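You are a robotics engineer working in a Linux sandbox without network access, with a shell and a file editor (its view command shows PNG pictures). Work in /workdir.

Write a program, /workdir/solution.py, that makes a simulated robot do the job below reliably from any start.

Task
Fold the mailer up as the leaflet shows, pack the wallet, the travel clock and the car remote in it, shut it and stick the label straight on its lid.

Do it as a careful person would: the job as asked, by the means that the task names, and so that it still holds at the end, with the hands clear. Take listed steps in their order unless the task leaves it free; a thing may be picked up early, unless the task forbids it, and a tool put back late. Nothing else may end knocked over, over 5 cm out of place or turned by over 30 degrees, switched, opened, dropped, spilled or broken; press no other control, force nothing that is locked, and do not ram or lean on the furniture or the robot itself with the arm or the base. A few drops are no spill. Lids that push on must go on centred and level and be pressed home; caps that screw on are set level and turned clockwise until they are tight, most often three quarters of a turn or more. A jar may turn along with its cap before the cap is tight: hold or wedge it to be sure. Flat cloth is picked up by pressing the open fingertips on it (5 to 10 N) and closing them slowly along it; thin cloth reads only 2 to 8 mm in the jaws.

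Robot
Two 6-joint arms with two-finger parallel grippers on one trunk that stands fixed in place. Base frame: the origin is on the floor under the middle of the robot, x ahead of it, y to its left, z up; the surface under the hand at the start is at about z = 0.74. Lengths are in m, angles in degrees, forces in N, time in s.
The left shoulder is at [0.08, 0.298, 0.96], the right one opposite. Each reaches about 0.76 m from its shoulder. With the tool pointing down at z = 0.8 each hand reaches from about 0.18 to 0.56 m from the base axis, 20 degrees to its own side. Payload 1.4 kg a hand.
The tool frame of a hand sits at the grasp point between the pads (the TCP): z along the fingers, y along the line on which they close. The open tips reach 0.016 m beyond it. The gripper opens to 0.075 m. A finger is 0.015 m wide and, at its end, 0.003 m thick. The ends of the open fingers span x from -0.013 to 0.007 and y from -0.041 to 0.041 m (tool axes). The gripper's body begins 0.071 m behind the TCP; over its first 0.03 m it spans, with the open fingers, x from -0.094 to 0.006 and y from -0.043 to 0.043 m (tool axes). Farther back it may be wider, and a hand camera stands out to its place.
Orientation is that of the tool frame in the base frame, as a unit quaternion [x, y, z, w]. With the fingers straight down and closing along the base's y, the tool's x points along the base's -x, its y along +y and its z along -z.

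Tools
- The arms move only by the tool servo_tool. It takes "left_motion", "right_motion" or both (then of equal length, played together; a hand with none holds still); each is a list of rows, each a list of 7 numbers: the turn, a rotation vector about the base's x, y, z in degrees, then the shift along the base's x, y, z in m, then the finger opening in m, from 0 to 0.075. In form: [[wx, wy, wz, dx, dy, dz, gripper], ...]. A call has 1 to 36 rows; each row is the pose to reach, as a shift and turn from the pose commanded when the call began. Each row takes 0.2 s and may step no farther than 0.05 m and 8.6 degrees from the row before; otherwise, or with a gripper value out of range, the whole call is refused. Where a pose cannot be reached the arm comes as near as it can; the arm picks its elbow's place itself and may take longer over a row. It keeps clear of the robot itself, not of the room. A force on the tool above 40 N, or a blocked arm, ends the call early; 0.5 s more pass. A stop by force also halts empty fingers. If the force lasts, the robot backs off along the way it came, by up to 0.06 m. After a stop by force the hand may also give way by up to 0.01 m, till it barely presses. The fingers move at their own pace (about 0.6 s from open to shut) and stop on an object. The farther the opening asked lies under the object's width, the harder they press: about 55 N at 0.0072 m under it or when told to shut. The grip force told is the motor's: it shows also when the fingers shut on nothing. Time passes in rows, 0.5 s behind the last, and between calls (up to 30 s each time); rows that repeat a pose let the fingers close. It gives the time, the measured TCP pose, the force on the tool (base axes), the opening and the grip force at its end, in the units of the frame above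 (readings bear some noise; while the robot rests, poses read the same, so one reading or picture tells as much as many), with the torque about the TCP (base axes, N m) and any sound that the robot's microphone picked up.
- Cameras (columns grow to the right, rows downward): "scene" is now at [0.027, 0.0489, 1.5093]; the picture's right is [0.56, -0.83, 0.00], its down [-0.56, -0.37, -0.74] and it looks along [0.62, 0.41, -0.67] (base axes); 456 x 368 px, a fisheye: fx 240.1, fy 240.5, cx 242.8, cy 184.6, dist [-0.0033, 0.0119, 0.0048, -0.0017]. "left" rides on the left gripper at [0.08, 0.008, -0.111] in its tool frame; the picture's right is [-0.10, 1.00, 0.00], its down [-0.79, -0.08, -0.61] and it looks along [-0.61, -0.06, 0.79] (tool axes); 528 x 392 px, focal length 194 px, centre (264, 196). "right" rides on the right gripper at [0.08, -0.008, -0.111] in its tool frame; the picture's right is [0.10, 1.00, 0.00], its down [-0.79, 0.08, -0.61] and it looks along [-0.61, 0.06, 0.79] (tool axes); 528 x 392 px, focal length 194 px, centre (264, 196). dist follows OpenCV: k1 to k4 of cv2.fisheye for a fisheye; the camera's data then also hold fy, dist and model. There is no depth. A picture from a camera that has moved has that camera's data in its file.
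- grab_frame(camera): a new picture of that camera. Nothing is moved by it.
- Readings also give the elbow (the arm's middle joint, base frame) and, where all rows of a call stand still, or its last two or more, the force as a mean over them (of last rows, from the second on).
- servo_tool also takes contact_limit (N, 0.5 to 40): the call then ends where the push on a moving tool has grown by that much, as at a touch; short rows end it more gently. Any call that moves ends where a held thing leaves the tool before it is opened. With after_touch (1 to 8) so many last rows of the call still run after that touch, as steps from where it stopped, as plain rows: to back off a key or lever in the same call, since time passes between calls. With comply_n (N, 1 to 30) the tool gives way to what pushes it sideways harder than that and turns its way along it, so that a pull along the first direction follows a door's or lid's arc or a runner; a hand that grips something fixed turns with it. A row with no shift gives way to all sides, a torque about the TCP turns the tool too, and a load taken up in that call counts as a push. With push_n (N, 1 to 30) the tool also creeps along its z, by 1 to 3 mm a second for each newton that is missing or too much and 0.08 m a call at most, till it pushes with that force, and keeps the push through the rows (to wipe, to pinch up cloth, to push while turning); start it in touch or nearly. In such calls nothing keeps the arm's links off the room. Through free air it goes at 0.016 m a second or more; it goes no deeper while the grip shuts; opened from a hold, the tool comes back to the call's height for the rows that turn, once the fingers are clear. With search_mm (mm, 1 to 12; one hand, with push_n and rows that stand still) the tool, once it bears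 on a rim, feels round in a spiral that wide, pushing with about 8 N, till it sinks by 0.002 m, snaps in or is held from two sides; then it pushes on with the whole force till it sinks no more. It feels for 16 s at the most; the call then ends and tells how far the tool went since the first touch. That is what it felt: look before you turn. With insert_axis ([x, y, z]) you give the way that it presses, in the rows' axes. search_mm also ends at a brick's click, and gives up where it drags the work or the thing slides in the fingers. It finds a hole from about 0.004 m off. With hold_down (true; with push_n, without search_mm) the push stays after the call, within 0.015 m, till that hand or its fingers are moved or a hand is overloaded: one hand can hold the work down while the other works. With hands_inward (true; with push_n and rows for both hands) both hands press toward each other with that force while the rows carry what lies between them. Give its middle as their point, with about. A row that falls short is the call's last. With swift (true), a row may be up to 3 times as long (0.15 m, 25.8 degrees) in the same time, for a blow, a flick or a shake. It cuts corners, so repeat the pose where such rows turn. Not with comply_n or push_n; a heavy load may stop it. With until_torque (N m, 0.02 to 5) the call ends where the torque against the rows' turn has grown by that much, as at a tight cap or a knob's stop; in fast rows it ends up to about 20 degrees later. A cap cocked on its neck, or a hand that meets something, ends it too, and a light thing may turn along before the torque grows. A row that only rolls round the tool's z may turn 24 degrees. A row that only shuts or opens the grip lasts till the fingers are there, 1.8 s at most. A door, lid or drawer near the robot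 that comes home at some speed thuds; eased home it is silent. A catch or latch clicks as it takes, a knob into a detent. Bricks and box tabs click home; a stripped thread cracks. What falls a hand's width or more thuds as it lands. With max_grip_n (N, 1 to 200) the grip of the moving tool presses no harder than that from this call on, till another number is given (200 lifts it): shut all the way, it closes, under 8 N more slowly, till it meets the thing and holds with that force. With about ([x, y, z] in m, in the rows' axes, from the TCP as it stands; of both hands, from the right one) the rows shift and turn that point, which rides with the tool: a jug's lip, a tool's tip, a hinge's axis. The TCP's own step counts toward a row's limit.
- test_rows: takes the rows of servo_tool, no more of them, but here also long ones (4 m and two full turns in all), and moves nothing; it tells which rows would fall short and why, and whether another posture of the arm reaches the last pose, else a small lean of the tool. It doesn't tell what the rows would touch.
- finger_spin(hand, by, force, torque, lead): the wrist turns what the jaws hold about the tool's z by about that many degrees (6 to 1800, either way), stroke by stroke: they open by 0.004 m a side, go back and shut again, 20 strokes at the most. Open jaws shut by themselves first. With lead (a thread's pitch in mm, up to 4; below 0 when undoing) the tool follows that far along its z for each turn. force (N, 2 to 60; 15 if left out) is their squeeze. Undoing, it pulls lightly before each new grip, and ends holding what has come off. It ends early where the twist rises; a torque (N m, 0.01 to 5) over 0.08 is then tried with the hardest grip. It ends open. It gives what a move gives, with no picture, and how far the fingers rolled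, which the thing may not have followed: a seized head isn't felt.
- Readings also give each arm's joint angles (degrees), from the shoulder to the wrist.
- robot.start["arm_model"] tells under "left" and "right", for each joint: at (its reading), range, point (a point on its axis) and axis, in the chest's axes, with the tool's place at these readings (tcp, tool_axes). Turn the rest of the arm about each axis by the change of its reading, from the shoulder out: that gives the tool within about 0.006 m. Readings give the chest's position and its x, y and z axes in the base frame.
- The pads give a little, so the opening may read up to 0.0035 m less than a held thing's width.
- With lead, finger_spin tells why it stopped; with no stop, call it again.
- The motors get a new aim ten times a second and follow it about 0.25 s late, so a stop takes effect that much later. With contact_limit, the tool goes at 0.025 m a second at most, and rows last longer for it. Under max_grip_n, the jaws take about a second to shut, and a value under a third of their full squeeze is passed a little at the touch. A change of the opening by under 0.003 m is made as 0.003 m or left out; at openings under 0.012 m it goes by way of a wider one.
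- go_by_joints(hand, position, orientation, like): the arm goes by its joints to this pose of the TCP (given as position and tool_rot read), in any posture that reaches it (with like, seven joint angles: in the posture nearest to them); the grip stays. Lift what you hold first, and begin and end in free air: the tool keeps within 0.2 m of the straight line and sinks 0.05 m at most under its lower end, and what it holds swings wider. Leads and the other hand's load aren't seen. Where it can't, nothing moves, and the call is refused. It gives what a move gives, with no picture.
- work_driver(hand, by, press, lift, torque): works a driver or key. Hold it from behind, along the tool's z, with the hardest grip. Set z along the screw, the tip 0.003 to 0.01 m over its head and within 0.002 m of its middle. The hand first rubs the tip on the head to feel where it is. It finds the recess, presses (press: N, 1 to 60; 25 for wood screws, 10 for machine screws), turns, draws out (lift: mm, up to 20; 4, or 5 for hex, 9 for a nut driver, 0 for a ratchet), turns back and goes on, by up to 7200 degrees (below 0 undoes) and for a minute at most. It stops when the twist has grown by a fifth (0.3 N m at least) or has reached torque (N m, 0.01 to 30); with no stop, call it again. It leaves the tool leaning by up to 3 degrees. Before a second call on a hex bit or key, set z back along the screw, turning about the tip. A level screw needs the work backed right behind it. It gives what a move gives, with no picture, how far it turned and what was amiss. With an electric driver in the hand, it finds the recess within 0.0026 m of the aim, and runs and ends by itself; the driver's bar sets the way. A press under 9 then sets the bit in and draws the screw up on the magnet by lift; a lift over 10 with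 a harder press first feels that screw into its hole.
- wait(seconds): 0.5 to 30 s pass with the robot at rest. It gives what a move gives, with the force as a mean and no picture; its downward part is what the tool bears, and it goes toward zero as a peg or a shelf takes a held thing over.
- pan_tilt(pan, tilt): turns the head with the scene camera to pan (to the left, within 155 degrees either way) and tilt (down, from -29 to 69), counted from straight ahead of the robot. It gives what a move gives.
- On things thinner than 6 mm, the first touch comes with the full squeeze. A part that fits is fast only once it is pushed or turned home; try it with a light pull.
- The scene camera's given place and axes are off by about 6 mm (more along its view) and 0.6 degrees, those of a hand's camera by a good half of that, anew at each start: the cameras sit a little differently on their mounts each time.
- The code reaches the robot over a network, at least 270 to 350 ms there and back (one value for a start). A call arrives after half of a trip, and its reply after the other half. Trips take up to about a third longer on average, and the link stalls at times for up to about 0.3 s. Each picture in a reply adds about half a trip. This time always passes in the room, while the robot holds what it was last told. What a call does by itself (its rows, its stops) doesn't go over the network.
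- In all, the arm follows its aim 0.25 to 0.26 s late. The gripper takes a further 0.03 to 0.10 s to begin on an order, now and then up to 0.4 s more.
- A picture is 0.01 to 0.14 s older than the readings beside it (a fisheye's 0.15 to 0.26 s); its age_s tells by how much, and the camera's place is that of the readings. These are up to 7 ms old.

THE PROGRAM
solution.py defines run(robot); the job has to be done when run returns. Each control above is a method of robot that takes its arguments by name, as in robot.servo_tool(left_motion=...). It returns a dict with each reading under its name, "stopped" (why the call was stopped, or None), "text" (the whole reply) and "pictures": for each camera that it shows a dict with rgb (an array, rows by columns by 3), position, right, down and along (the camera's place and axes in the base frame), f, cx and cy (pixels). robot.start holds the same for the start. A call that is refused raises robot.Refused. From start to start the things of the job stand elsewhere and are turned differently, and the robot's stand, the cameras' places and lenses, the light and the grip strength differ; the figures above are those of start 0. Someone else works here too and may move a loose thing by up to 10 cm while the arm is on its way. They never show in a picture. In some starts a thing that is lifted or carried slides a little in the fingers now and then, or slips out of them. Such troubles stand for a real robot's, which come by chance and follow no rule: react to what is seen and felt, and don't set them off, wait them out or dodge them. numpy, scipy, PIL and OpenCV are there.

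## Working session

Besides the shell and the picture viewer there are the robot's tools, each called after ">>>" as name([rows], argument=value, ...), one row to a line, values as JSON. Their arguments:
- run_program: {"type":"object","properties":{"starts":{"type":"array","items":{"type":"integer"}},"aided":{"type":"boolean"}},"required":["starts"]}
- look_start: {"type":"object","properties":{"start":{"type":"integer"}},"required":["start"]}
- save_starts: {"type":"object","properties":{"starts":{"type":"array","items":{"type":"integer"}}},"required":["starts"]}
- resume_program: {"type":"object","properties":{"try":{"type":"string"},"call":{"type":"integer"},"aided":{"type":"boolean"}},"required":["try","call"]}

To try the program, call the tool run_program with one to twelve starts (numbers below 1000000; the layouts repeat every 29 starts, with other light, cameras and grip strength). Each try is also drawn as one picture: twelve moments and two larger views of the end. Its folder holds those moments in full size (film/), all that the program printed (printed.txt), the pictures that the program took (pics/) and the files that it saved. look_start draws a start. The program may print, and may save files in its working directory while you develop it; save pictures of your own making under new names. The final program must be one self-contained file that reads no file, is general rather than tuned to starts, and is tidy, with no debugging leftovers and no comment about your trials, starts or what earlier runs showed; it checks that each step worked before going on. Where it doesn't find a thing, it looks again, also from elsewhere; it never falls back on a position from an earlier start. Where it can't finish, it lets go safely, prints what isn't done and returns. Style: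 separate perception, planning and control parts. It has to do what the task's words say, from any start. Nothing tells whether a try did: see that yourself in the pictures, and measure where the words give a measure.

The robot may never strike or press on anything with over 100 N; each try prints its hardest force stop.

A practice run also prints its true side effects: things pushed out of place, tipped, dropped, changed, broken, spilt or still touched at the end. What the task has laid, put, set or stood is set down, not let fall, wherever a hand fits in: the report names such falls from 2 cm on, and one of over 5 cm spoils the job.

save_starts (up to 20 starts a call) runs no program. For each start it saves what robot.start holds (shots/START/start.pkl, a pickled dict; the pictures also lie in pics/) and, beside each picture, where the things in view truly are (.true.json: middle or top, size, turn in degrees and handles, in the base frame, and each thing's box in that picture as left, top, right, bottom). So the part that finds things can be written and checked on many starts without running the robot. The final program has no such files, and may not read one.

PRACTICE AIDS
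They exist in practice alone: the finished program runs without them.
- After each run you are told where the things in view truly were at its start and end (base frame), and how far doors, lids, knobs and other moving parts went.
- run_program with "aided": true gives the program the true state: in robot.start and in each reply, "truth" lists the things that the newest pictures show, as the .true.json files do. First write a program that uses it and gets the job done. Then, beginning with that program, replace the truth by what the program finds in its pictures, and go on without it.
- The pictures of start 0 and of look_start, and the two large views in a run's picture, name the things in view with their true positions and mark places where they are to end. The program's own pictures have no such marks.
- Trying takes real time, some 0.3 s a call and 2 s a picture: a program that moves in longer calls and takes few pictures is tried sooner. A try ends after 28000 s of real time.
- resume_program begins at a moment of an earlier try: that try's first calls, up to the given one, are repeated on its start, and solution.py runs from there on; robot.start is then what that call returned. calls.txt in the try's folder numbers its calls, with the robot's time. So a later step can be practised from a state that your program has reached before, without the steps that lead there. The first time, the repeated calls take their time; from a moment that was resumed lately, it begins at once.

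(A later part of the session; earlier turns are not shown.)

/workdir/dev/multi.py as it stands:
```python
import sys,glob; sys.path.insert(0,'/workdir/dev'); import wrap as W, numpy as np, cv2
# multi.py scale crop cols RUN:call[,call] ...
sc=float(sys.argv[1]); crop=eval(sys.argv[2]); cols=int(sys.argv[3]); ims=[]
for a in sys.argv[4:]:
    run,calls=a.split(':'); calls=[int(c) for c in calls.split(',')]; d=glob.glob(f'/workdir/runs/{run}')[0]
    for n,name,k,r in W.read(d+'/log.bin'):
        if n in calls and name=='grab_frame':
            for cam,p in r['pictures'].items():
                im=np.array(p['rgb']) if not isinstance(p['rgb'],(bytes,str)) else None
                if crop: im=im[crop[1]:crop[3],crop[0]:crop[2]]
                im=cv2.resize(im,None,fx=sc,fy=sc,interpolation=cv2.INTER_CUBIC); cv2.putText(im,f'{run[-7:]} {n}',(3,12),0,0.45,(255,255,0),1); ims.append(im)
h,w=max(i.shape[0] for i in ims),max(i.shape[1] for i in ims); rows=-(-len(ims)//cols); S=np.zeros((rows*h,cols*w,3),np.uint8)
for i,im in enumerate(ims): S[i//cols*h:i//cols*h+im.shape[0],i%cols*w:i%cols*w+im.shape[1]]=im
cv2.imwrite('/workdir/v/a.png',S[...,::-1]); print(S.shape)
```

```bash
cd /workdir; cat src/3_planning.py | sed -n 400,760p
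```

```text
def hold_wing(angle):
    """The jaws take the wing where it is and swing it out, clear of the tuck flap's way."""
    return [on_wing(angle, 25).drawn_back(90, dwell=0, pace=20), on_wing(angle, 25), on_wing(angle), on_wing(78, press=2)]


def leave_wing():
    """The wing is swung back in, so that it goes down inside the side."""
    loose = on_wing(92, 9)
    return [on_wing(92), loose, loose.drawn_back(40, dwell=0), on_wing(70, 9).drawn_back(90, dwell=0, pace=20)]


def crease_tuck():
    """From the hold on the tuck flap, bends it forward and lets go."""
    return [*sweep(lambda a: on_tuck(0, 6, angle=a), 0, 70, pace=8, dwell=2), *sweep(lambda a: on_tuck(0, angle=a), 65, 45, pace=8),
            on_tuck(30, angle=45, dwell=2), on_tuck(30, up=55, angle=45, pace=20), on_tuck(75, up=55, angle=20, pace=20)]


def lid_points(lid, tuck, on_flap, on_lid):
    """(y, z) of two points on the outer faces of the tuck flap and of the lid, so far from the crease between them."""
    crease = np.array([49, 72.5]) + 95 * cs(lid + 90)
    return crease + on_flap * cs(lid + tuck + 90) + 1.5 * cs(lid + tuck), crease - on_lid * cs(lid + 90) + 1.5 * cs(lid)


def across_lid(point, forward, grip, force, finger=1, lean=25):
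    return Aim((0, *point), rot(X, forward) @ stance(0, lean, 90), grip, (0, *force), finger=finger, edge=5, pace=8)


def push_tuck(angle, effort=1., off=0, radius=42):
    """The front finger on the tuck flap, the other behind the lid."""
    c, s = cs(angle)
    point = lid_points(0, angle, radius, 0)[0] + [ramp(angle, [50, 90], [2, 0]), 0] + off * cs(angle)
    force = effort * ramp(angle, [38, 70], [1, 5.5])
    return across_lid(point, ramp(angle, [60, 115], [0, -8]), 75, (-0.8 * force * c, -force * s), lean=ramp(angle, [35, 100], [52, 48]))


def fold_tuck():
    return [push_tuck(15, 0, 20, 85).but(pace=20), push_tuck(38, 0, 15).but(pace=20, dwell=2), *sweep(push_tuck, 40, 140, pace=8, dwell=3),
            *sweep(lambda a: push_tuck(a, 0), 130, 80, 10, pace=8), push_tuck(80, 0, 8, 34).but(dwell=2),
            *sweep(lambda a: push_tuck(a, ramp(a, [80, 120], [0, 0.5]), radius=34), 80, 115, pace=8, dwell=2)]


def clasp_lid(lid, wider=0, push=0):
    """The jaws round the V of lid and tuck flap."""
    on_flap, on_lid = lid_points(lid, 122, 34, 22)
    across = on_lid - on_flap
    return across_lid(on_flap, bearing(*across), np.hypot(*across) + wider, (0.3 * push, -push - ramp(lid, [0, 20], [0, 4])),
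                      lean=ramp(lid, [5, 50], [48, 28]))


def push_lid(lid, press, forward=0, grip=60):
    return across_lid(lid_points(lid, 0, 0, 24)[1], forward, grip, (0, -press), finger=-1)


def lower_lid():
    return sweep(clasp_lid, 5, 70, pace=8, dwell=2)


def press_lid_home(press=12):
    return [push_lid(70, 4, 20, 38), push_lid(70, 4, 10, 48), push_lid(70, 4), *sweep(lambda a: push_lid(a, 6), 75, 90, pace=5),
            push_lid(90, press).but(dwell=3), push_lid(90, 0), push_lid(90, 0).shifted((0, 0, 50))]


def watch_points():
    """Places beside the mailer from which a hand's camera sees it whole, the best first."""
    return [Aim(point, stance(*angles), 75, pace=30, dwell=2)
            for point, angles in (((200, 15, 165), (18, 45, 62)), ((210, -40, 190), (30, 35, 45)), ((180, 30, 210), (10, 30, 80)))]


# ---- The items and the label -----------------------------------------------------------------------------------------

# Where each item lies in the box, and the leads of the fingers with which it can be put there.
PACKING = {'remote': (np.eye(3), np.array([38, 3, 7.]), (40,)),
           'clock': (np.eye(3), np.array([-28, 3, 7.]), (40,)),
           'wallet': (rot(X, 13) @ rot(Z, -90), np.array([0, 9, 31.]), (20, 10, 28, 0))}
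ANY_LEAD = (20, 30, 10, 40, 0, -12, -24)


def grasp(name, forward):
    """The jaws across an item, in its frame."""
    return Aim((0, 0.3 * forward, ramp(forward, [-24, -6, 12, 40], [9, 5.5, 5.5, 8.5])), stance(forward), min(ITEM_SIZES[name][0] + 24, 75))


def load_of(name, forward):
    """Spheres in the tool's frame that cover an item in the jaws."""
    (R, p), (width, length, height) = grasp(name, forward).tool, ITEM_SIZES[name]
    middles = np.array([(x * (width / 2 - 10), y * (length / 2 - 10), height / 2) for x in (-1, 0, 1) for y in (-1, -1 / 3, 1 / 3, 1)])
    return np.c_[(middles - p) @ R, np.full(len(middles), 14.)]


def take_up(hold):
    return [hold.drawn_back(70, dwell=2), hold.drawn_back(12), hold.but(pace=4, dwell=1), hold.but(grip=0, dwell=3),
            hold.shifted((0, 0, 35), grip=0)]


def is_gripped(name, width):
    """Whether an opening of the jaws fits an item. The wallet squashes."""
    return -10 < width - ITEM_SIZES[name][0] < 5


def put_down(hold, width):
    return [hold.shifted((0, 0, 35), grip=0), hold.but(grip=0, pace=7, dwell=2), hold.but(grip=width + 12, dwell=3),
            hold.drawn_back(70, grip=width + 12, pace=15)]


def put_in_box(name, forward):
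    R, t, _ = PACKING[name]
    hold, loose = grasp(name, forward).moved(R, t).but(grip=0), ITEM_SIZES[name][0] + 5
    over = hold.shifted((0, -8, 86 - t[2]), pace=15)
    return [over.shifted((0, -70, 25)), over.but(dwell=1), hold.but(pace=8, dwell=2), hold.but(grip=loose, dwell=3),
            over.but(grip=loose, pace=10), over.shifted((0, -70, 25), grip=loose, pace=20)]


def rake(axes, start, end):
    """A fingertip on top of an item draws it over the table."""
    top, way = Aim((*start[:2], 16), axes), np.r_[end[:2] - start[:2], 0]
    pulls = [top.shifted(share * way, force=2 * unit(way) - [0, 0, 5]) for share in np.linspace(0, 1, 11)[1:]]
    return [top.shifted((0, 0, 35)), top, top.but(force=np.array([0, 0, -5.]), dwell=1), *pulls, pulls[-1].but(dwell=1),
            top.shifted(way), top.shifted(way + [0, 0, 40])]


def peel_label(pinch):
    """In the label's frame: the lower finger goes under its free end, and the jaws shut on that and lift it off the feeder."""
    def at(y, up, grip=0, **timing):
        return Aim((0, y, FEEDER_HEIGHT + up), stance(42, *pinch), grip, finger=np.sign(pinch[1]), **timing)

    return [at(-61, 45, 44, dwell=2), at(-46, -14, 44), at(-36, -14, 36, pace=5), at(-27, -13, 30, pace=4, dwell=2),
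            at(-24, -6, 20, dwell=2), at(-21, 1, 12, dwell=2), at(-20, 5, dwell=3), at(-16, 25, pace=3), at(-16, 40, pace=3),
            at(-24, 80, pace=5)]


# The leans and yaws with which the right hand can pinch the label, the best first.
PINCHES = ((0, 90), (24, -90), (18, -90), (-12, 90), (12, 90), (16, -90), (12, -90))
LABEL_SPOT = 15
LID_TOP = 74
LABEL_LOAD = np.array([[0, 0, 40, 42.]])


def over_lid(pinch, y, z, grip=0, **timing):
    return Aim((LABEL_SPOT, y, z), stance(58, *pinch), grip, finger=np.sign(pinch[1]), **timing)


def lay_label(pinch):
    at = partial(over_lid, pinch)
    return [at(-9, 160), at(-9, 120, dwell=2), at(-9, 106, pace=3), at(-14, 96, pace=3), at(-18, 86, pace=3), at(-19, 80, pace=3, dwell=1)]


def leave_label(pinch):
    at = partial(over_lid, pinch)
    return [at(-19, 80, 8, dwell=3), at(-43, 79, 8, pace=3), at(-70, 110, 8)]


def dab(x, y, press):
    at = Aim((x, y, LID_TOP), stance(0, 35, 90))
    return [at.shifted((0, 0, 25), pace=15), at, at.but(force=np.array([0., 0, -press]), dwell=2)]


def pin_label():
    return dab(10 - LABEL_SPOT, 26, 8)


def press_label():
    """In the label's frame: dabs all over it, row by row from the end that lies down first."""
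    aims = []
    for row, y in enumerate((27, 14, 0, -14, -27)):
        for x in (22, 0, -22)[::(-1) ** row]:
            over, down, pressed = dab(x, y, 10)
            aims += [down.shifted((0, 0, 10)), down, pressed, down, down.shifted((0, 0, 10))]
    return [aims[0].shifted((0, 0, 25)), *aims, over]


# ---- Where the work is done ------------------------------------------------------------------------------------------

USUAL_PLACE = np.array([410., 35, -90])
POSE_WEIGHTS = np.array([1, 1, 4])
Stage = namedtuple('Stage', 'outline rests waypoints')


def both(name, angle):
    return {part(side, name): angle for side in SIDES}


BOXED = {name: 90 for name in PANELS if name not in ('lid', 'tuck', *both('wing', 0))}


def landmarks(aims, spacing=22):
    """A few waypoints that stand for many: the outermost first, till every other one is near one of them."""
    marks = np.array([np.r_[aim.tool[1], 90 * aim.axes.ravel(), 2 * aim.force, aim.grip / 2] for aim in aims])
    chosen = [np.linalg.norm(marks - marks.mean(0), axis=1).argmax()]
    while (apart := cdist(marks, marks[chosen]).min(1)).max() > spacing:
        chosen.append(apart.argmax())
    return [aims[n] for n in chosen]


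def work_stages(pinch):
    """For each stage: points on the mailer's edges, the points that the table has to bear and the hands' waypoints."""
    def by(sides, *manoeuvres):
        return [(side, aim.for_side(side)) for aim in landmarks(sum(manoeuvres, [])) for side in sides]

    def stage(folds, rests, waypoints):
        return Stage(edge_points(mailer_shape(folds), 6), np.c_[rectangle(*rests), np.zeros(4)], waypoints)

    base, hold, raised = (-98, 98, -49, 49), hold_inner_wall(47), both('inner', 47)
    front = by(SIDES, hold_front_wall(80))
    stages = {'prise': stage({}, (-256, 256, -47, 47), by(SIDES, hold_far_outer_wall(), prise_inner_wall(), hold)),
              'front': stage(raised, (-95, 95, -66, 120), by(SIDES, hold, tilt_base('front'))),
              'back': stage({**raised, 'front': 35}, (-95, 95, -30, 120), by(SIDES, hold, tilt_base('back'))),
              'walls': stage({**raised, 'front': 30, 'back': 25}, base, by([RIGHT], hold_inner_wall(47, ANCHORED, 12)) + by(SIDES, hold)
                             + by([LEFT], push_front_wall(35, 148), push_back_wall(30, 148)) + front)}
    for side in SIDES:
        stages[NAME[side]] = stage({**raised, 'front': 80, 'back': 80}, base, front + by([-side], hold_tuck(78, 5, 9)) + by(
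            [side], fold_back_ear(150), fold_front_ear(145), push_lid_back(87, 5), hoist_side(47), roll_side(), press_roll(33, 9), leave_roll()))
    packing = [(side, aim) for name, side in zip(PACKING, (RIGHT, LEFT, LEFT)) for aim in put_in_box(name, PACKING[name][2][0])]
    stages['pack'] = stage(BOXED, base, packing + front)
    stages['shut'] = stage(BOXED, base, by(SIDES, hold_tuck(87, -2), fold_wing(160)) + by([LEFT], hold_wing(87), pin_label()) + front
                           + by([RIGHT], crease_tuck(), fold_tuck(), lower_lid(), press_lid_home(), lay_label(pinch), leave_label(pinch)))
    return stages


class Planner:
    """Chooses where the mailer and the items are to lie, and how they get there."""

    HUB = np.array([[0., 35, 0]])       # the point of the flat blank round which the fingers press to move it

    def __init__(self, world, hands):
        self.world, self.hands = world, hands
        self.pinch, self.stages, self.places = None, {}, {}

    def room(self, side, aims, obstacles):
        return np.min([room_for(self.hands[side].arm, aim, obstacles) for aim in aims], axis=0)

    def stage_room(self, name, poses):
        stage, furniture = self.stages[name], self.world.furniture()
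        room = np.minimum(clearance(to_world(poses, stage.outline), 0, furniture),
                          2 * self.world.inside_table(to_world(poses, stage.rests)).min(1))
        for side, aim in stage.waypoints:
            live = room > 0
            if live.any():
                room[live] = np.minimum(room[live], self.room(side, [aim.placed(poses[live])], furniture))
        return room.clip(max=24)

    def plan_places(self):
        """The mailer stays where it is from stage to stage, as long as that leaves room."""
        label, others = self.world.poses['label'], self.world.furniture(but=('feeder', 'label'))
        self.pinch = max(PINCHES, key=lambda pinch: min(self.room(RIGHT, placed(peel_label(pinch), RIGHT, label), others), 11))
        self.stages = work_stages(self.pinch)
        grid = np.array(list(itertools.product(range(335, 480, 15), range(-85, 240, 20), range(-114, -65, 8))), float)
        place = USUAL_PLACE
        for name in self.stages:
            if self.stage_room(name, place[None])[0] < 16:
                room = self.stage_room(name, grid)
                if room.max() <= 0:
                    raise Trouble('there is no room to work on the table')
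                ways = cdist(grid * POSE_WEIGHTS, [place * POSE_WEIGHTS, USUAL_PLACE * POSE_WEIGHTS]).sum(1)
                place = grid[np.argmax(np.where(room > 0, room - 0.02 * ways, -np.inf))]
            self.places[name] = place

    def is_placed(self, name):
        """Whether the mailer lies near enough to its place for a stage."""
        poses = np.array([self.world.poses['mailer'], self.places[name]])
        here, there = self.stage_room(name, poses)
        return here > max(min(there - 6, 10), 0) and np.linalg.norm(pose_change(*poses) * POSE_WEIGHTS) < 45

    def blank_route(self):
        """Closely spaced poses by which the flat blank gets to its first place."""
        start, furniture, outline = self.world.poses['mailer'], self.world.furniture(), self.stages['prise'].outline

        def room(poses):
            hub = to_world(poses, self.HUB)[:, 0]
            return np.min([clearance(to_world(poses, outline), 0, furniture), self.world.inside_table(hub) - 50,
                           540 - hub[:, 0], hub[:, 0] - 240, 260 - np.abs(hub[:, 1])], axis=0)

        change, random = pose_change(start, self.places['prise']), np.random.default_rng(0)
        for margin, extra in itertools.product((20, 8), (0, -360 * np.sign(change[2]))):
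            goal = start + change + [0, 0, extra]
            samples = start + random.uniform(0, 1, (300, 1)) * (goal - start) + random.normal(0, (70, 70, 15), (300, 3))
            route = find_route(start, goal, samples, room, POSE_WEIGHTS, margin)
            if route is not None:
                return np.vstack([start, *(poses_between(a, b) for a, b in zip(route, route[1:]))])
        raise Trouble('the blank cannot be brought to where it is to be folded')

    def drag_stroke(self, route):
        """The waypoints by which two fingertips take the blank along as much of a route as they can, and its pose then."""
        route = route[np.maximum.accumulate(np.abs(route[:, 2] - route[0, 2])) < 66]
        across = np.r_[cs(-90 - (route[:, 2].min() + route[:, 2].max()) / 2), 0]
        plans, furniture = {}, self.world.furniture()
        for side in SIDES:
            choices = [drag(side, to_world(route, self.HUB + radius * side * across)[:, 0]) for radius in (120, 100, 80)]
            plans[side] = max(choices, key=lambda aims: min(self.room(side, aims, furniture), 10))
        return plans, route[-1]

    def work_space(self, names, route):
        """Spheres that cover what the mailer and the hands take up low over the table in some stages and on a route."""
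        clouds = [to_world(self.places[name], self.stages[name].outline) for name in names]
        clouds += [to_world(pose, self.stages['prise'].outline) for pose in route]
        balls = [np.c_[np.vstack(clouds), np.full(sum(map(len, clouds)), 10.)]]
        for name in names:
            for side, aim in self.stages[name].waypoints:
                arm = self.hands[side].arm
                balls.append(np.column_stack(arm.spheres(arm.solve(*aim.placed(self.places[name]).tool), aim.grip)))
        balls = np.vstack(balls)
        balls = balls[balls[:, 2] - balls[:, 3] < 35]
        return balls[:, :3], balls[:, 3]

    def grasps(self, name, pose, leads, obstacles, need=8):
        """The grasps (side, lead, turn of the item's frame) that have room at a pose of an item, the best first."""
        found = []
        for side, (rank, lead), turn in itertools.product(SIDES, enumerate(leads), (0, 180)):
            room = self.room(side, take_up(grasp(name, lead).placed(pose + [0, 0, turn])), obstacles)
            if room > need:
                facing = cs(pose[2] + turn + 90) @ unit(pose[:2] - self.hands[side].arm.base[:2])
                found.append((min(room, 25) - rank + 6 * facing - side * pose[1] / 40, side, lead, turn))
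        return [choice[1:] for choice in sorted(found, reverse=True)]

    def resting_place(self, name, side, lead, turn, space):
        """The nearest pose, out of the way if it can be, at which a grasp can set an item down and it can be taken to be packed."""
        world, base, outline = self.world, self.hands[side].arm.base, edge_points(SHAPES[name], 4)
        poses = np.array([(x, y, bearing(x - base[0], y - base[1]) - 90 + twist)
                          for x in range(220, 600, 25) for y in -side * np.arange(100, 700, 25) for twist in (0, -30, 30)])
        others, box = world.obstacles(but=(name, 'mailer')), moved(mailer_shape(BOXED), *frame(self.places['pack']))
        again = [aim for twist in (-14, 14) for aim in take_up(grasp(name, PACKING[name][2][0]).placed(poses + [0, 0, twist]))]
        room = np.min([self.room(side, again, others + box) - 8,
                       self.room(side, take_up(grasp(name, lead).placed(poses)), others),
                       clearance(to_world(poses, outline), 0, others) - 30, world.inside_table(poses) - 60], axis=0)
        poses = poses[(room > 10) & (np.linalg.norm(poses[:, :2] - world.poses[name][:2], axis=1) > 25)]
        order = np.argsort(np.linalg.norm(pose_change(world.poses[name] + [0, 0, turn], poses) * [1, 1, 0.7], axis=1))
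        for margin in (45, 22):
            for pose in poses[order]:
                if clearance(*space, world.shape(name, pose)) > margin:
                    return pose
        handy = poses[order][clearance(to_world(poses[order], outline), 0, world.shape('mailer')) > 20]
        return handy[0] if len(handy) else None

    def raking(self, name):
        """The hand and its axes that draw an item to where the jaws can take it, or else nearer, and its pose then."""
        start, obstacles = self.world.poses[name], self.world.obstacles(but=(name,))
        side = min(SIDES, key=lambda side: np.linalg.norm(start[:2] - self.hands[side].arm.base[:2]))
        heading = bearing(*(start[:2] - self.hands[side].arm.base[:2]))
        slants = [stance(lead, 0, side * yaw, heading - 90 + side * swing)
                  for lead, yaw, swing in itertools.product((15, 0, 30, 42, 52, 58, 62), (0, -90, 90), (0, -12, -24))]
        slants = [axes for axes in slants if is_off_table(rake(axes, start, start)[1])]
        part_way = None
        for margin, distance, swerve in itertools.product((10, -20), range(70, 350, 35), (0, -12, 12, -25, 25, -50, 50, -90, 90, 180)):
            end = start - np.r_[distance * cs(heading + swerve), 0]
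            way = to_world(poses_between(start, end)[1:], edge_points(SHAPES[name], 4))
            if clearance(way, 0, obstacles).min() < margin or self.world.inside_table(end) < 60:
                continue
            room = self.room(side, rake(np.array(slants), start, end), obstacles).clip(max=18)
            if room.max() > 5 and self.grasps(name, end, ANY_LEAD, obstacles, 14):
                return side, slants[room.argmax()], end
            if room.max() > 5 and margin > 0 and abs(swerve) < 30 and distance < 150:
                part_way = side, slants[room.argmax()], end
        if part_way is None:
            raise Trouble(f'the {name} is out of reach')
        return part_way

    def calibration_views(self, side, count=8):
        """Views of the flat blank that between them tell most about an arm's errors, in a handy order."""
        arm, random = self.hands[side].arm, np.random.default_rng(1)
        spots = to_world(self.world.poses['mailer'], random.uniform((-70, -30, 0), (70, 110, 0), (600, 3)))
```

```bash
cd /workdir; grep -n "def close_up" -A48 src/2_perception.py; grep -n "def search" -A75 src/2_perception.py; python dev/multi.py 1.5 None 2 124_start23:378,379,377
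```

```text
419:    def close_up(self, name, side, reach=24, turn=15):
420-        """Measures the pose of an item or the label with a hand's camera. Tells whether it is near where it was."""
421-        picture, = self.pictures(side)
422-        pose = self.search(name, picture, self.world.poses[name], (reach, reach), turn, 5, 0.4)
423-        if pose is not None:
424-            self.world.poses[name] = self.refine(name, [picture], pose, (7, 4, 3), (5, 5, 5)).values
425-        return pose is not None
426-
427-    def sees_in_box(self, name):
428-        """Whether enough of an item's colour shows in the box's opening."""
429-        (picture,), pose = self.pictures('scene'), self.world.poses['mailer']
430-        opening, item = picture.cover(moved(OPENING, *frame(pose))), picture.cover(self.world.shape(name, pose))
431-        self.score = picture.layers[LOOKS[name].colour][opening].sum() / item.sum()
432-        return self.score > 0.12
433-
434-    def find_stuck_label(self, guess):
435-        """The pose of the label on the lid, near a guess, or None."""
436-        pictures = self.pictures('scene', *SIDES)
437-        found = self.refine('label', pictures, self.refine('label', pictures[:1], guess).values, (5, 3))
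438-        self.score = found.share
439-        return found.values if found.count > 40 and found.share > 0.5 else None
440-
441-    def track_mailer(self, pictures, scans, least):
442-        """Measures the mailer's pose and folds. scans gives the angles to try for the folds that may have changed much."""
443-        world = self.world
444-        loose = [name for name in PANELS if name in scans or name in world.loose]
445-        pose, folds = world.poses['mailer'], dict(world.folds)
446-        for reach, turn in ((0, 0), (40, 10), (160, 40), (200, 180)):
447-            guess = self.search('mailer', pictures[0], pose, (reach, reach), turn, 5) if reach else pose
448-            if guess is None:
449-                continue
450-            world.poses['mailer'] = guess
451-            world.poses['mailer'] = self.fit_mailer(pictures, [], (12, 7, 4)).values
452-            for name, angles in scans.items():
453-                self.scan_fold(pictures, name, angles)
454-            found = self.fit_mailer(pictures, loose, (6, 4, 3))
455-            world.poses['mailer'] = found.values[:3]
456-            world.folds.update(zip(loose, found.values[3:]))
457-            self.share = found.share
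458-            if found.count > 100 and found.share > least:
459-                return True
460-            world.poses['mailer'] = pose
461-            world.folds.update(folds)
462-        return False
349:    def search(self, name, picture, guess=(500, 0, 0), reach=(400, 760), turn=180, step=10, least=0.3):
350-        """The coarse pose of a thing near a guess, or None."""
351-        world, look, pose = self.world, LOOKS[name], np.array(guess, float)
352-        if name in ITEM_SIZES:
353-            others = picture.cover(world.shapes(('feeder', 'label')) + world.leaflet + TRUNK_SLICES)
354-            layer = np.where(picture.layers[look.colour] & ~others, 1, -1)
355-        else:
356-            layer = picture.layers[look.colour].astype(int) - picture.layers[look.ground]
357-
358-        def contrast(grid):
359-            pixels = picture.project(grid)
360-            return (picture.read(layer > 0, pixels).astype(int) - picture.read(layer < 0, pixels)) * (world.inside_table(grid) > 0)
361-
362-        shape, turn = world.shape(name, (0, 0, 0)), min(turn, look.period / 2)
363-        _, pose = match(picture, contrast, shape, pose, np.array(reach), pose[2] + np.arange(-turn, turn + 1, step))
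364-        self.score, pose = match(picture, contrast, shape, pose, np.array([40, 40]), pose[2] + step * np.arange(-1, 1.1, 0.25))
365-        return pose if self.score > least else None
366-
367-    def find_feeder(self, picture):
368-        """The pose of the label on its feeder, which lies behind it, or None."""
369-        pose = self.search('label', picture)
370-        if pose is None:
371-            return None
372-        pose = max((pose + [0, 0, turn] for turn in (0, 90, 180, 270)),
373-                   key=lambda turned: picture.layers['thing'][picture.cover(self.world.shape('feeder', turned))].mean())
374-        return self.refine('label', [picture], pose).values
375-
376-    def refine(self, name, pictures, guess, radii=(8, 5, 3), spread=(12, 12, 10)):
377-        look = LOOKS[name]
378-        return fit(pictures, lambda pose: self.world.shape(name, pose), guess, spread, look.inside, look.outside, radii)
379-
380-    def scan_fold(self, pictures, name, angles):
381-        """Sets a fold to the angle at which the mailer covers most card and least table, and the panel's edges show."""
382-        R, t = frame(self.world.poses['mailer'])
383-        worth = [p.layers['card'].astype(float) - p.layers['table'] for p in pictures]
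384-        sizes = [np.sum((p.origin - t) ** 2) / np.prod(p.focal) for p in pictures]
385-        scores = []
386-        for angle in angles:
387-            shape = moved(mailer_shape({**self.world.folds, name: angle}), R, t)
388-            scores.append(sum(size * w[p.cover(shape)].sum() + 40 * p.support(shape, list(PANELS).index(name))
389-                              for p, w, size in zip(pictures, worth, sizes)) - 0.5 * abs(angle - self.world.folds[name]))
390-        self.world.folds[name] = float(angles[int(np.argmax(scores))])
391-
392-    def fit_mailer(self, pictures, loose, radii, spread=(8, 8, 4)):
393-        """Fits the mailer's pose and its loose folds to the pictures."""
394-        world = self.world
395-
396-        def shape_of(values):
397-            return moved(mailer_shape({**world.folds, **dict(zip(loose, values[3:]))}), *frame(values[:3]))
398-
399-        start = np.r_[world.poses['mailer'], [world.folds[name] for name in loose]]
400-        return fit(pictures, shape_of, start, np.r_[spread, [4] * len(loose)], 'card', 'not card', radii)
401-
402-    def find_item(self, name, picture):
403-        pose = self.search(name, picture, least=0.35)
404-        return None if pose is None else self.refine(name, [picture], pose, (4, 3), (4, 4, 5)).values
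405-
406-    def find_blank(self, picture):
407-        pose = self.search('mailer', picture)
408-        return None if pose is None else self.refine('mailer', [picture], pose).values
409-
410-    def notice_shift(self):
411-        """Begins a new placing of the blank if it has been moved since the last."""
412-        picture, = self.pictures('scene')
413-        known = self.calibration.placings[-1]
414-        found = self.refine('mailer', [picture], known)
415-        pose = found.values if found.share > 0.6 else self.find_blank(picture)
416-        if pose is not None and np.linalg.norm(pose_change(known, pose) * [1, 1, 3]) > 8:
417-            self.calibration.placings.append(pose)
418-
419-    def close_up(self, name, side, reach=24, turn=15):
420-        """Measures the pose of an item or the label with a hand's camera. Tells whether it is near where it was."""
421-        picture, = self.pictures(side)
422-        pose = self.search(name, picture, self.world.poses[name], (reach, reach), turn, 5, 0.4)
423-        if pose is not None:
424-            self.world.poses[name] = self.refine(name, [picture], pose, (7, 4, 3), (5, 5, 5)).values
(588, 1584, 3)
```

View /workdir/v/a.png

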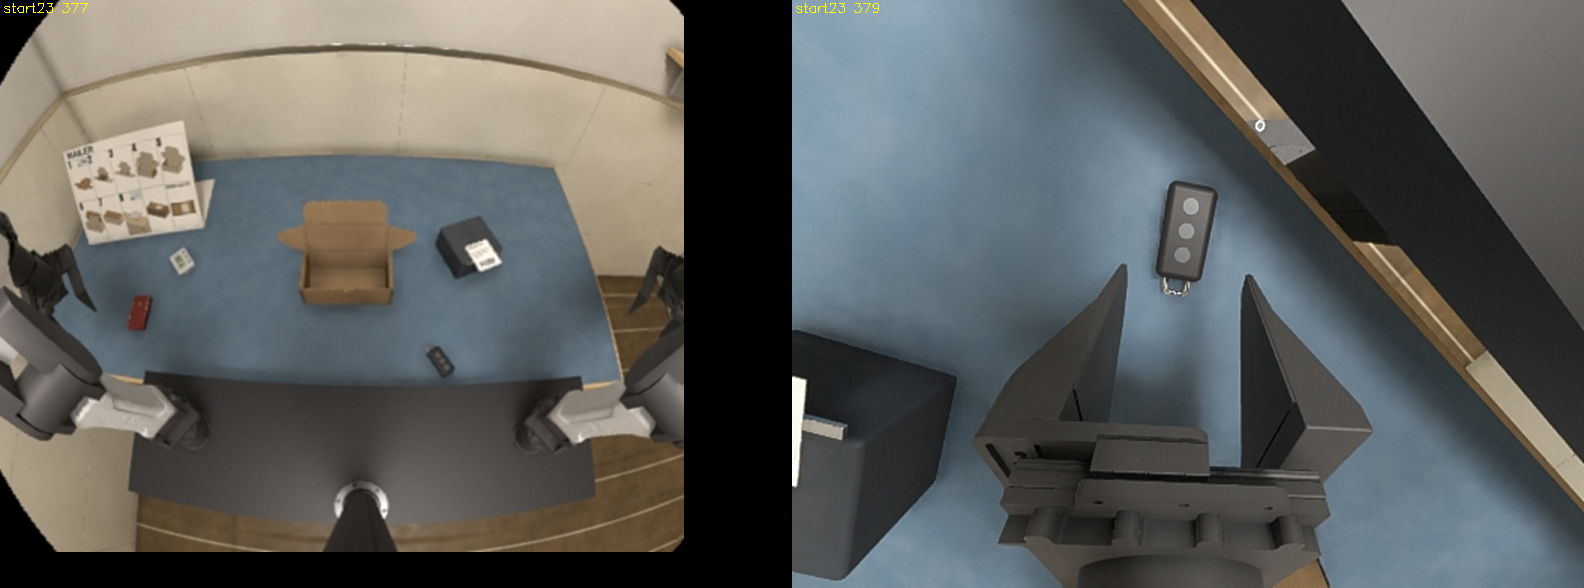

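```bash
cd /workdir; sed -n 1,348p src/2_perception.py
```

```text
# ======================================================================================================================
# Perception
# ======================================================================================================================

class Picture:
    """A picture with its camera's place and its pixels sorted by colour, measured against the table's own."""

    def __init__(self, shot, axes, origin, arms, tint=None):
        self.axes, self.origin = axes, origin
        self.focal = np.array([shot['f'], shot.get('fy', shot['f'])])
        self.fisheye = shot['dist'] if shot.get('model') == 'fisheye' else None
        self.centre = np.array([shot['cx'], shot['cy']]) - 0.5
        self.rgb = cv2.GaussianBlur(np.asarray(shot['rgb'], np.float32), (0, 0), 0.7)
        log = np.log(self.rgb + 5)
        warm, red, light = log[..., 0] - log[..., 2], log[..., 0] - log[..., 1], log.mean(2)
        if tint is None:
            lit = light > np.log(35)
            bluest = lit & (np.abs(warm - np.percentile(warm[lit], 4)) < 0.1)
            tint = np.median(warm[bluest]), np.median(red[bluest])
        self.tint = tint
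        warm, red = warm - tint[0], red - tint[1]
        table = warm < 0.14
        light = light - np.median(light[table & (light > np.log(35))] if table.mean() > 0.03 else light)
        table &= light > -0.9
        card = (warm > 0.55) & (red > 0.2) & (red < 0.62)
        seen = ~self.hidden_by(*arms)
        grey = seen & ~table & (warm < 0.55)
        self.layers = {'table': table, 'card': card, 'ground': table | card, 'thing': seen & ~table & ~card,
                       'red': seen & (red > 0.62), 'pale': grey & (light > -0.15), 'dark': grey & (light < -0.25),
                       'white': grey & (light > 0.1)}
        self.layers['not card'] = seen & ~card
        self.layers['not white'] = ~self.layers['white'] & (light < 0.35) & seen

    def project(self, points):
        local = (points - self.origin) @ self.axes
        if self.fisheye is None:
            return self.centre + self.focal * local[..., :2] / np.maximum(local[..., 2:], 5)
        off = np.linalg.norm(local[..., :2], axis=-1, keepdims=True) + 1e-9
        angle = np.arctan2(off, local[..., 2:])
        bent = angle * np.polyval([*self.fisheye[::-1], 1], angle ** 2)
        return self.centre + self.focal * local[..., :2] * bent / off

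    def paint(self, clouds):
        """The mask of the pixels that convex clouds of points cover."""
        mask = np.zeros(self.rgb.shape[:2], np.uint8)
        for cloud in clouds:
            cloud = cloud[(cloud - self.origin) @ self.axes[:, 2] > 15]
            if len(cloud) > 2:
                cv2.fillConvexPoly(mask, cv2.convexHull((16 * self.project(cloud)).astype(np.int32)), 1, shift=4)
        return mask > 0

    def cover(self, shape):
        return self.paint(np.vstack([solid.corners, solid.points[::3]]) @ R.T + t for solid, R, t in shape)

    def hidden_by(self, middles, radii):
        apart = np.linalg.norm(middles - self.origin, axis=1) > radii + 35
        ball = unit(np.array([v for v in itertools.product((-1, 0, 1), repeat=3) if any(v)], float))
        margins = np.where(radii > 40, 28, 3)       # the elbow's housing stands out from the upper arm
        return self.paint(middles[apart, None] + (radii + margins)[apart, None, None] * ball)

    def read(self, mask, pixels):
        """A mask's values at pixels; False outside the picture."""
        u, v = np.moveaxis(np.round(pixels).astype(int), -1, 0)
        height, width = mask.shape
        return (u >= 0) & (u < width) & (v >= 0) & (v < height) & mask[v.clip(0, height - 1), u.clip(0, width - 1)]

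    def silhouette(self, shape):
        """The points on a shape's outline in this picture: their solid, place in it, pixel and outward normal."""
        found = []
        for number, (solid, R, t) in enumerate(shape):
            eye = (self.origin - t) @ R
            across = unit(np.cross(solid.starts - eye, solid.tangents))
            heights = (solid.corners - eye) @ across.T
            sense = (heights.max(0) < 0.01).astype(int) - (heights.min(0) > -0.01)
            chosen = sense[solid.edge_of] != 0
            edges, local = solid.edge_of[chosen], solid.points[chosen]
            if solid.half[2] <= BOARD / 2:      # a board's cut edge is dark: the edge that shows is its near face's
                local[:, 2] = solid.middle[2] + np.copysign(solid.half[2], eye[2])
            found.append((np.full(len(edges), number), local, local @ R.T + t, solid.tangents[edges] @ R.T,
                          (sense[:, None] * across)[edges] @ R.T))
        owners, local, points, tangents, outward = map(np.concatenate, zip(*found))
        pixels = self.project(points)
        normals = unit(self.project(points + 0.2 * tangents) - pixels)[:, ::-1] * [1, -1]
        normals *= np.sign(((self.project(points + 0.2 * outward) - pixels) * normals).sum(1, keepdims=True))
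        clear = ~self.cover(shape)
        free = self.read(clear, pixels + 2.8 * normals) & self.read(clear, pixels + 4.5 * normals)
        free &= (points - self.origin) @ self.axes[:, 2] > 30
        return owners[free], local[free], pixels[free], normals[free]

    def find_edges(self, pixels, normals, radius, inside, outside):
        """Where along each normal one layer gives way to another: whether it does, and how many pixels out."""
        steps = np.arange(-radius - 3, radius + 3.1, 0.5)
        track = pixels[:, None] + steps[:, None] * normals[:, None]
        colours = np.stack([map_coordinates(self.rgb[..., c], [track[..., 1], track[..., 0]], order=1)
                            for c in range(3)], -1)
        change = np.linalg.norm(colours[:, 7:-3] - colours[:, 3:-7], axis=-1)
        peak = (change[:, 1:-1] >= change[:, :-2]) & (change[:, 1:-1] >= change[:, 2:])
        valid = self.read(self.layers[inside], track[:, 1:-11]) & self.read(self.layers[outside], track[:, 11:-1])
        strength = change[:, 1:-1] * peak * valid / (1 + (steps[6:-6] / (2 * radius)) ** 2)
        best, rows = strength.argmax(1), np.arange(len(pixels))
        before, at, after = (change[rows, best + k] for k in range(3))
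        fine = np.clip(0.25 * (before - after) / np.minimum(before - 2 * at + after, -1e-6), -0.25, 0.25)
        return strength[rows, best] > 8, steps[6:-6][best] + fine

    def support(self, shape, number):
        """How well the edges of one board of a shape show: each point that should be in view counts from -1 to 1."""
        solid, R, t = shape[number]
        eye = (self.origin - t) @ R - solid.middle
        if abs(eye[2]) < 0.25 * np.linalg.norm(eye) or np.linalg.norm(eye) > 450:
            return 0
        near = (solid.points[:, 2] > solid.middle[2]) == (eye[2] > 0)
        points, tangents = solid.points[near] @ R.T + t, solid.tangents[solid.edge_of[near]] @ R.T
        pixels = self.project(points)
        normals = unit(self.project(points + 0.2 * tangents) - pixels)[:, ::-1] * [1, -1]
        seen = self.read(self.layers['ground'], pixels - 4 * normals) & self.read(self.layers['ground'], pixels + 4 * normals)
        for other, R, t in shape[:number] + shape[number + 1:]:
            start, ends = (self.origin - t) @ R, (points - t) @ R
            share = (start[2] - BOARD / 2) / (start[2] - ends[:, 2:] + 1e-9)
            seen &= (np.abs(share[:, 0] - 0.49) > 0.49) | (other.distance(start + share * (ends - start)) > 0)
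        track = pixels[:, None] + np.arange(-3, 4)[:, None] * normals[:, None]
        light = np.log(5 + map_coordinates(self.rgb[..., 0], [track[..., 1], track[..., 0]], order=1))
        return (np.clip(np.abs(light[:, 3:] - light[:, :-3]).max(1) / 0.08, 0, 2) - 1)[seen].sum()

    def shadow(self, points):
        """Where on the table's plane the camera sees points."""
        return (self.origin + (points - self.origin) * self.origin[2] / (self.origin[2] - points[:, 2:]))[:, :2]


PLAN_STEP = 4


def plan_grid(middle, half):
    xs, ys = (m + PLAN_STEP * np.arange(-(h // PLAN_STEP), h // PLAN_STEP + 1) for m, h in zip(middle, half))
    return np.stack(np.meshgrid(xs, ys, 0., indexing='ij'), -1)[:, :, 0]


def large_patches(mask, share, width):
    """The patches of a mask that are wider than so many cells and have a share of the largest one's area."""
    _, patches, stats, _ = cv2.connectedComponentsWithStats(cv2.morphologyEx(np.uint8(mask), cv2.MORPH_OPEN, np.ones((width, width))))
    areas = stats[1:, cv2.CC_STAT_AREA]
    return np.isin(patches, 1 + np.flatnonzero(areas >= share * areas.max(initial=0)))


def find_table(picture):
    """The rectangle round the table's colour."""
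    grid = plan_grid((600, 0), (480, 950))
    blue = large_patches(picture.read(picture.layers['table'], picture.project(grid)), 0.1, 7)
    if not blue.any():
        raise Trouble('the table is not in view')
    return cv2.boxPoints(cv2.minAreaRect(np.float32(grid[blue][:, :2]))).astype(float)


def find_leaflet(picture, world):
    """The upright block round the leaflet's pale patch that takes up least of the table."""
    grid = plan_grid((600, 0), (480, 950))
    on_table = world.inside_table(grid) > 20
    pale = large_patches(picture.read(picture.layers['pale'], picture.project(grid)) & on_table, 1, 3)
    if pale.sum() * PLAN_STEP ** 2 < 150 ** 2:
        return []
    blocks = []
    for yaw in range(0, 90, 2):
        patch, table = (to_local((0, 0, yaw), grid[cells])[:, :2] for cells in (pale, on_table))
        low, high = patch.min(0), patch.max(0)
        blocks.append((((table >= low) & (table <= high)).all(1).sum(), yaw, low[0], high[0], low[1], high[1]))
    _, yaw, *bounds = min(blocks)
    return alone(Solid(rectangle(*bounds), 0, 270, 50), rot(Z, yaw))


def match(picture, contrast, shape, guess, reach, yaws):
    """The pose near a guess at which a shape's shadow covers most of its colour and is ringed by the ground's.

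    contrast gives for points on the table 1 where they show the colour and -1 where they show the ground.
    """
    shadows = [[picture.shadow(corners_of([one])) for one in moved(shape, *frame([*guess[:2], yaw]))] for yaw in yaws]
    cloud = np.concatenate(sum(shadows, []))
    middle, half = (cloud.max(0) + cloud.min(0)) / 2, np.ptp(cloud, axis=0) / 2 + 24
    plan, patch = np.float32(contrast(plan_grid(middle, half + reach))), plan_grid(middle, half)
    best = (-np.inf, None)
    for yaw, shadow in zip(yaws, shadows):
        mask = np.zeros(patch.shape[:2], np.uint8)
        for points in shadow:
            cells = 16 * (points - patch[0, 0, :2])[:, ::-1] / PLAN_STEP
            cv2.fillConvexPoly(mask, cv2.convexHull(cells.astype(np.int32)), 1, shift=4)
        ring = cv2.dilate(mask, np.ones((9, 9))) - mask
        scores = cv2.matchTemplate(plan, np.float32(mask / mask.sum() - ring / ring.sum()) / 2, cv2.TM_CCORR)
        cell = np.unravel_index(scores.argmax(), scores.shape)
        if scores[cell] > best[0]:
            shift = PLAN_STEP * (cell - (np.array(scores.shape) - 1) / 2)
            best = scores[cell], np.array([*(guess[:2] + shift * (1 - corners_of(shape)[:, 2].mean() / picture.origin[2])), yaw])
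    return best


Fit = namedtuple('Fit', 'values covariance count share')


def fit(pictures, shape_of, start, spread, inside, outside, radii):
    """The values near a start for which a shape's outline lies on the edges in the pictures."""
    start = np.array(start, float)
    values, prior, nudge = start.copy(), np.diag(1 / np.square(spread, dtype=float)), 0.05
    for radius in radii:
        shape = shape_of(values)
        nudged = [[np.array(column) for column in list(zip(*shape_of(values + nudge * e)))[1:]] for e in np.eye(len(start))]
        slopes, gaps, expected = [np.zeros((0, len(start)))], [np.zeros(0)], 0
        for picture in pictures:
            owners, local, pixels, normals = picture.silhouette(shape)
            if not len(owners):
                continue
            found, gap = picture.find_edges(pixels, normals, radius, inside, outside)
            shifts = [((picture.project(apply(R[owners], local) + t[owners]) - pixels) * normals).sum(1) for R, t in nudged]
            slopes.append(np.stack(shifts, 1)[found] / nudge)
            gaps.append(gap[found])
            expected += (picture.read(picture.layers[inside], pixels - 3 * normals)
                         | picture.read(picture.layers[outside], pixels - 3 * normals)).sum()
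        slopes, gaps, step = np.concatenate(slopes), np.concatenate(gaps), np.zeros(len(start))
        for scale in radius * np.array([1, 0.5, 0.3, 0.2, 0.2]):
            weights = 1 / (1 + ((gaps - slopes @ step) / scale) ** 2)
            information = slopes.T @ (weights[:, None] * slopes) + prior
            step = np.linalg.solve(information, slopes.T @ (weights * gaps) + prior @ (start - values))
        values += step
    count = int((np.abs(gaps - slopes @ step) < 1.5).sum())
    return Fit(values, np.linalg.inv(information), count, count / max(expected, 1))


# How a thing looks: its colour and the ground's for finding it, and the layers on the two sides of its outline.
Look = namedtuple('Look', 'colour ground inside outside period')
LOOKS = {'mailer': Look('card', 'table', 'card', 'table', 360),
         'wallet': Look('red', 'ground', 'thing', 'ground', 180),
         'clock': Look('pale', 'ground', 'thing', 'ground', 180),
         'remote': Look('dark', 'ground', 'thing', 'ground', 180),
         'label': Look('white', 'dark', 'white', 'not white', 180)}
Sighting = namedtuple('Sighting', 'camera motors axes origin weight placing')


class Calibration:
    """The errors of both arms and of the scene camera, worked out from sightings of the flat blank."""

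    ARM_SPREAD = np.r_[0.7, 1, 1, 1.5, 1.5, 3, [0.25] * 3, [3.5] * 3, [0.5] * 3, [5] * 3]
    USUAL = -0.75 * np.isin(np.arange(42), (13, 31))           # both shoulders lean back a little
    SCENE_SPREAD = np.r_[[0.6] * 3, 6, 6, 9]
    HAND_NOISE, SCENE_NOISE = np.r_[[0.05] * 3, [0.3] * 3], np.r_[[0.01] * 3, [0.1] * 3]

    def __init__(self):
        self.errors = self.USUAL.copy()
        self.placings = []
        self.sightings = []

    def arm(self, side, errors=None):
        errors = self.errors if errors is None else errors
        return Arm(side, errors[:18] if side == RIGHT else errors[18:36])

    def scene(self, axes, origin, errors=None):
        errors = self.errors if errors is None else errors
        return axes @ rotation(errors[36:39]), origin + axes @ errors[39:42]

    def add(self, picture, camera, state):
        """Measures a camera's place from the blank. state holds the arm's motor angles or the scene camera's place."""
        pose, origin = self.placings[-1], picture.origin
        blank = moved(mailer_shape({}), *frame(pose))

        def seen_from(shift):
            back = rotation(shift[:3]).T
            return moved(blank, back, origin - back @ (origin + shift[3:]))

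        first = not any(s.camera == camera for s in self.sightings)
        radii = (8, 5, 3, 3) if camera == 'scene' else (40, 28, 18, 10, 5, 3, 3) if first else (24, 14, 8, 4, 3)
        found = fit([picture], seen_from, np.zeros(6), [4] * 3 + [15] * 3, 'card', 'table', radii)
        if found.count < 70 or found.share < 0.6:
            return False
        R, t = frame(pose)
        noise = self.SCENE_NOISE if camera == 'scene' else self.HAND_NOISE
        weight = np.linalg.cholesky(np.linalg.inv(0.5 * found.covariance + np.diag(noise ** 2))).T
        self.sightings.append(Sighting(camera, state, R.T @ rotation(found.values[:3]) @ picture.axes,
                                       R.T @ (origin + found.values[3:] - t), weight, len(self.placings) - 1))
        return True

    def misfits(self, values):
        """How far each sighting lies from what the errors and the blank's placings predict, in spreads."""
        placings, misfits = values[42:].reshape(-1, 3), np.zeros((len(self.sightings), 6))
        for camera in {s.camera for s in self.sightings}:
            numbers = [n for n, s in enumerate(self.sightings) if s.camera == camera]
            _, states, axes, origins, weights, placing = zip(*(self.sightings[n] for n in numbers))
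            if camera == 'scene':
                own_axes, own_origins = self.scene(*map(np.array, zip(*states)), values)
            else:
                arm = self.arm(camera, values)
                own_axes, own_origins = arm.camera(arm.from_motors(np.array(states)))
            R, t = frame(placings[list(placing)])
            gaps = np.hstack([turn_between(R @ np.array(axes), own_axes), own_origins - apply(R, origins) - t])
            misfits[numbers] = apply(np.array(weights), gaps)
        return misfits

    def solve(self):
        """Gauss-Newton steps in which sightings that fit badly count less."""
        values = np.r_[self.errors, np.ravel(self.placings)]
        usual = np.r_[self.USUAL, values[42:]]
        prior = np.diag(np.r_[self.ARM_SPREAD, self.ARM_SPREAD, self.SCENE_SPREAD, np.full(len(values) - 42, 100)] ** -2.)
        for _ in range(2):
            gaps = self.misfits(values).ravel()
            slopes = np.stack([self.misfits(values + 0.01 * e).ravel() - gaps for e in np.eye(len(values))], 1) / 0.01
            weights = np.ones(len(gaps))
            for _ in range(6):
                step = np.linalg.solve(slopes.T @ (weights[:, None] * slopes) + prior, prior @ (usual - values) - slopes.T @ (weights * gaps))
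                weights = np.repeat(1 / (1 + ((gaps + slopes @ step).reshape(-1, 6) ** 2).mean(1) / 9), 6)
            values = values + step
        self.errors, self.placings = values[:42], list(values[42:].reshape(-1, 3))
        return np.sqrt(np.mean(self.misfits(values) ** 2, axis=1))


class Eyes:
    """Takes pictures and keeps the world up to date with them. A camera is 'scene' or a hand's side."""

    def __init__(self, rig, world):
        self.rig, self.world = rig, world
        self.calibration = Calibration()
        self.tints = {}

    def take(self, camera):
        """A new picture, and the state of the camera from which its place was reckoned."""
        shot = self.rig.grab(camera)
        if camera == 'scene':
            u, _, v = np.linalg.svd(np.array([shot['right'], shot['down'], shot['along']]).T)
            state = u @ v, 1000 * np.array(shot['position']) - TABLE_TOP
            place = self.calibration.scene(*state)
        else:
            hand = self.rig.hands[camera]
            state = hand.bent_motors()
            place = hand.arm.camera(hand.arm.from_motors(state))
        arms = [np.concatenate(parts) for parts in zip(*(hand.spheres() for hand in self.rig.hands.values()))]
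        picture = Picture(shot, *place, arms, self.tints.get(camera))
        self.tints[camera] = picture.tint
        return picture, state

    def pictures(self, *cameras):
        return [self.take(camera)[0] for camera in cameras]

    def calibrate(self, camera):
        """Adds a sighting of the flat blank, if the camera sees enough of it."""
        picture, state = self.take(camera)
        if not self.calibration.add(picture, camera, state):
            return False
        self.misfits = self.calibration.solve()
        for side, hand in self.rig.hands.items():
            hand.arm = self.calibration.arm(side)
        self.world.poses['mailer'] = self.calibration.placings[-1]
        return True
```

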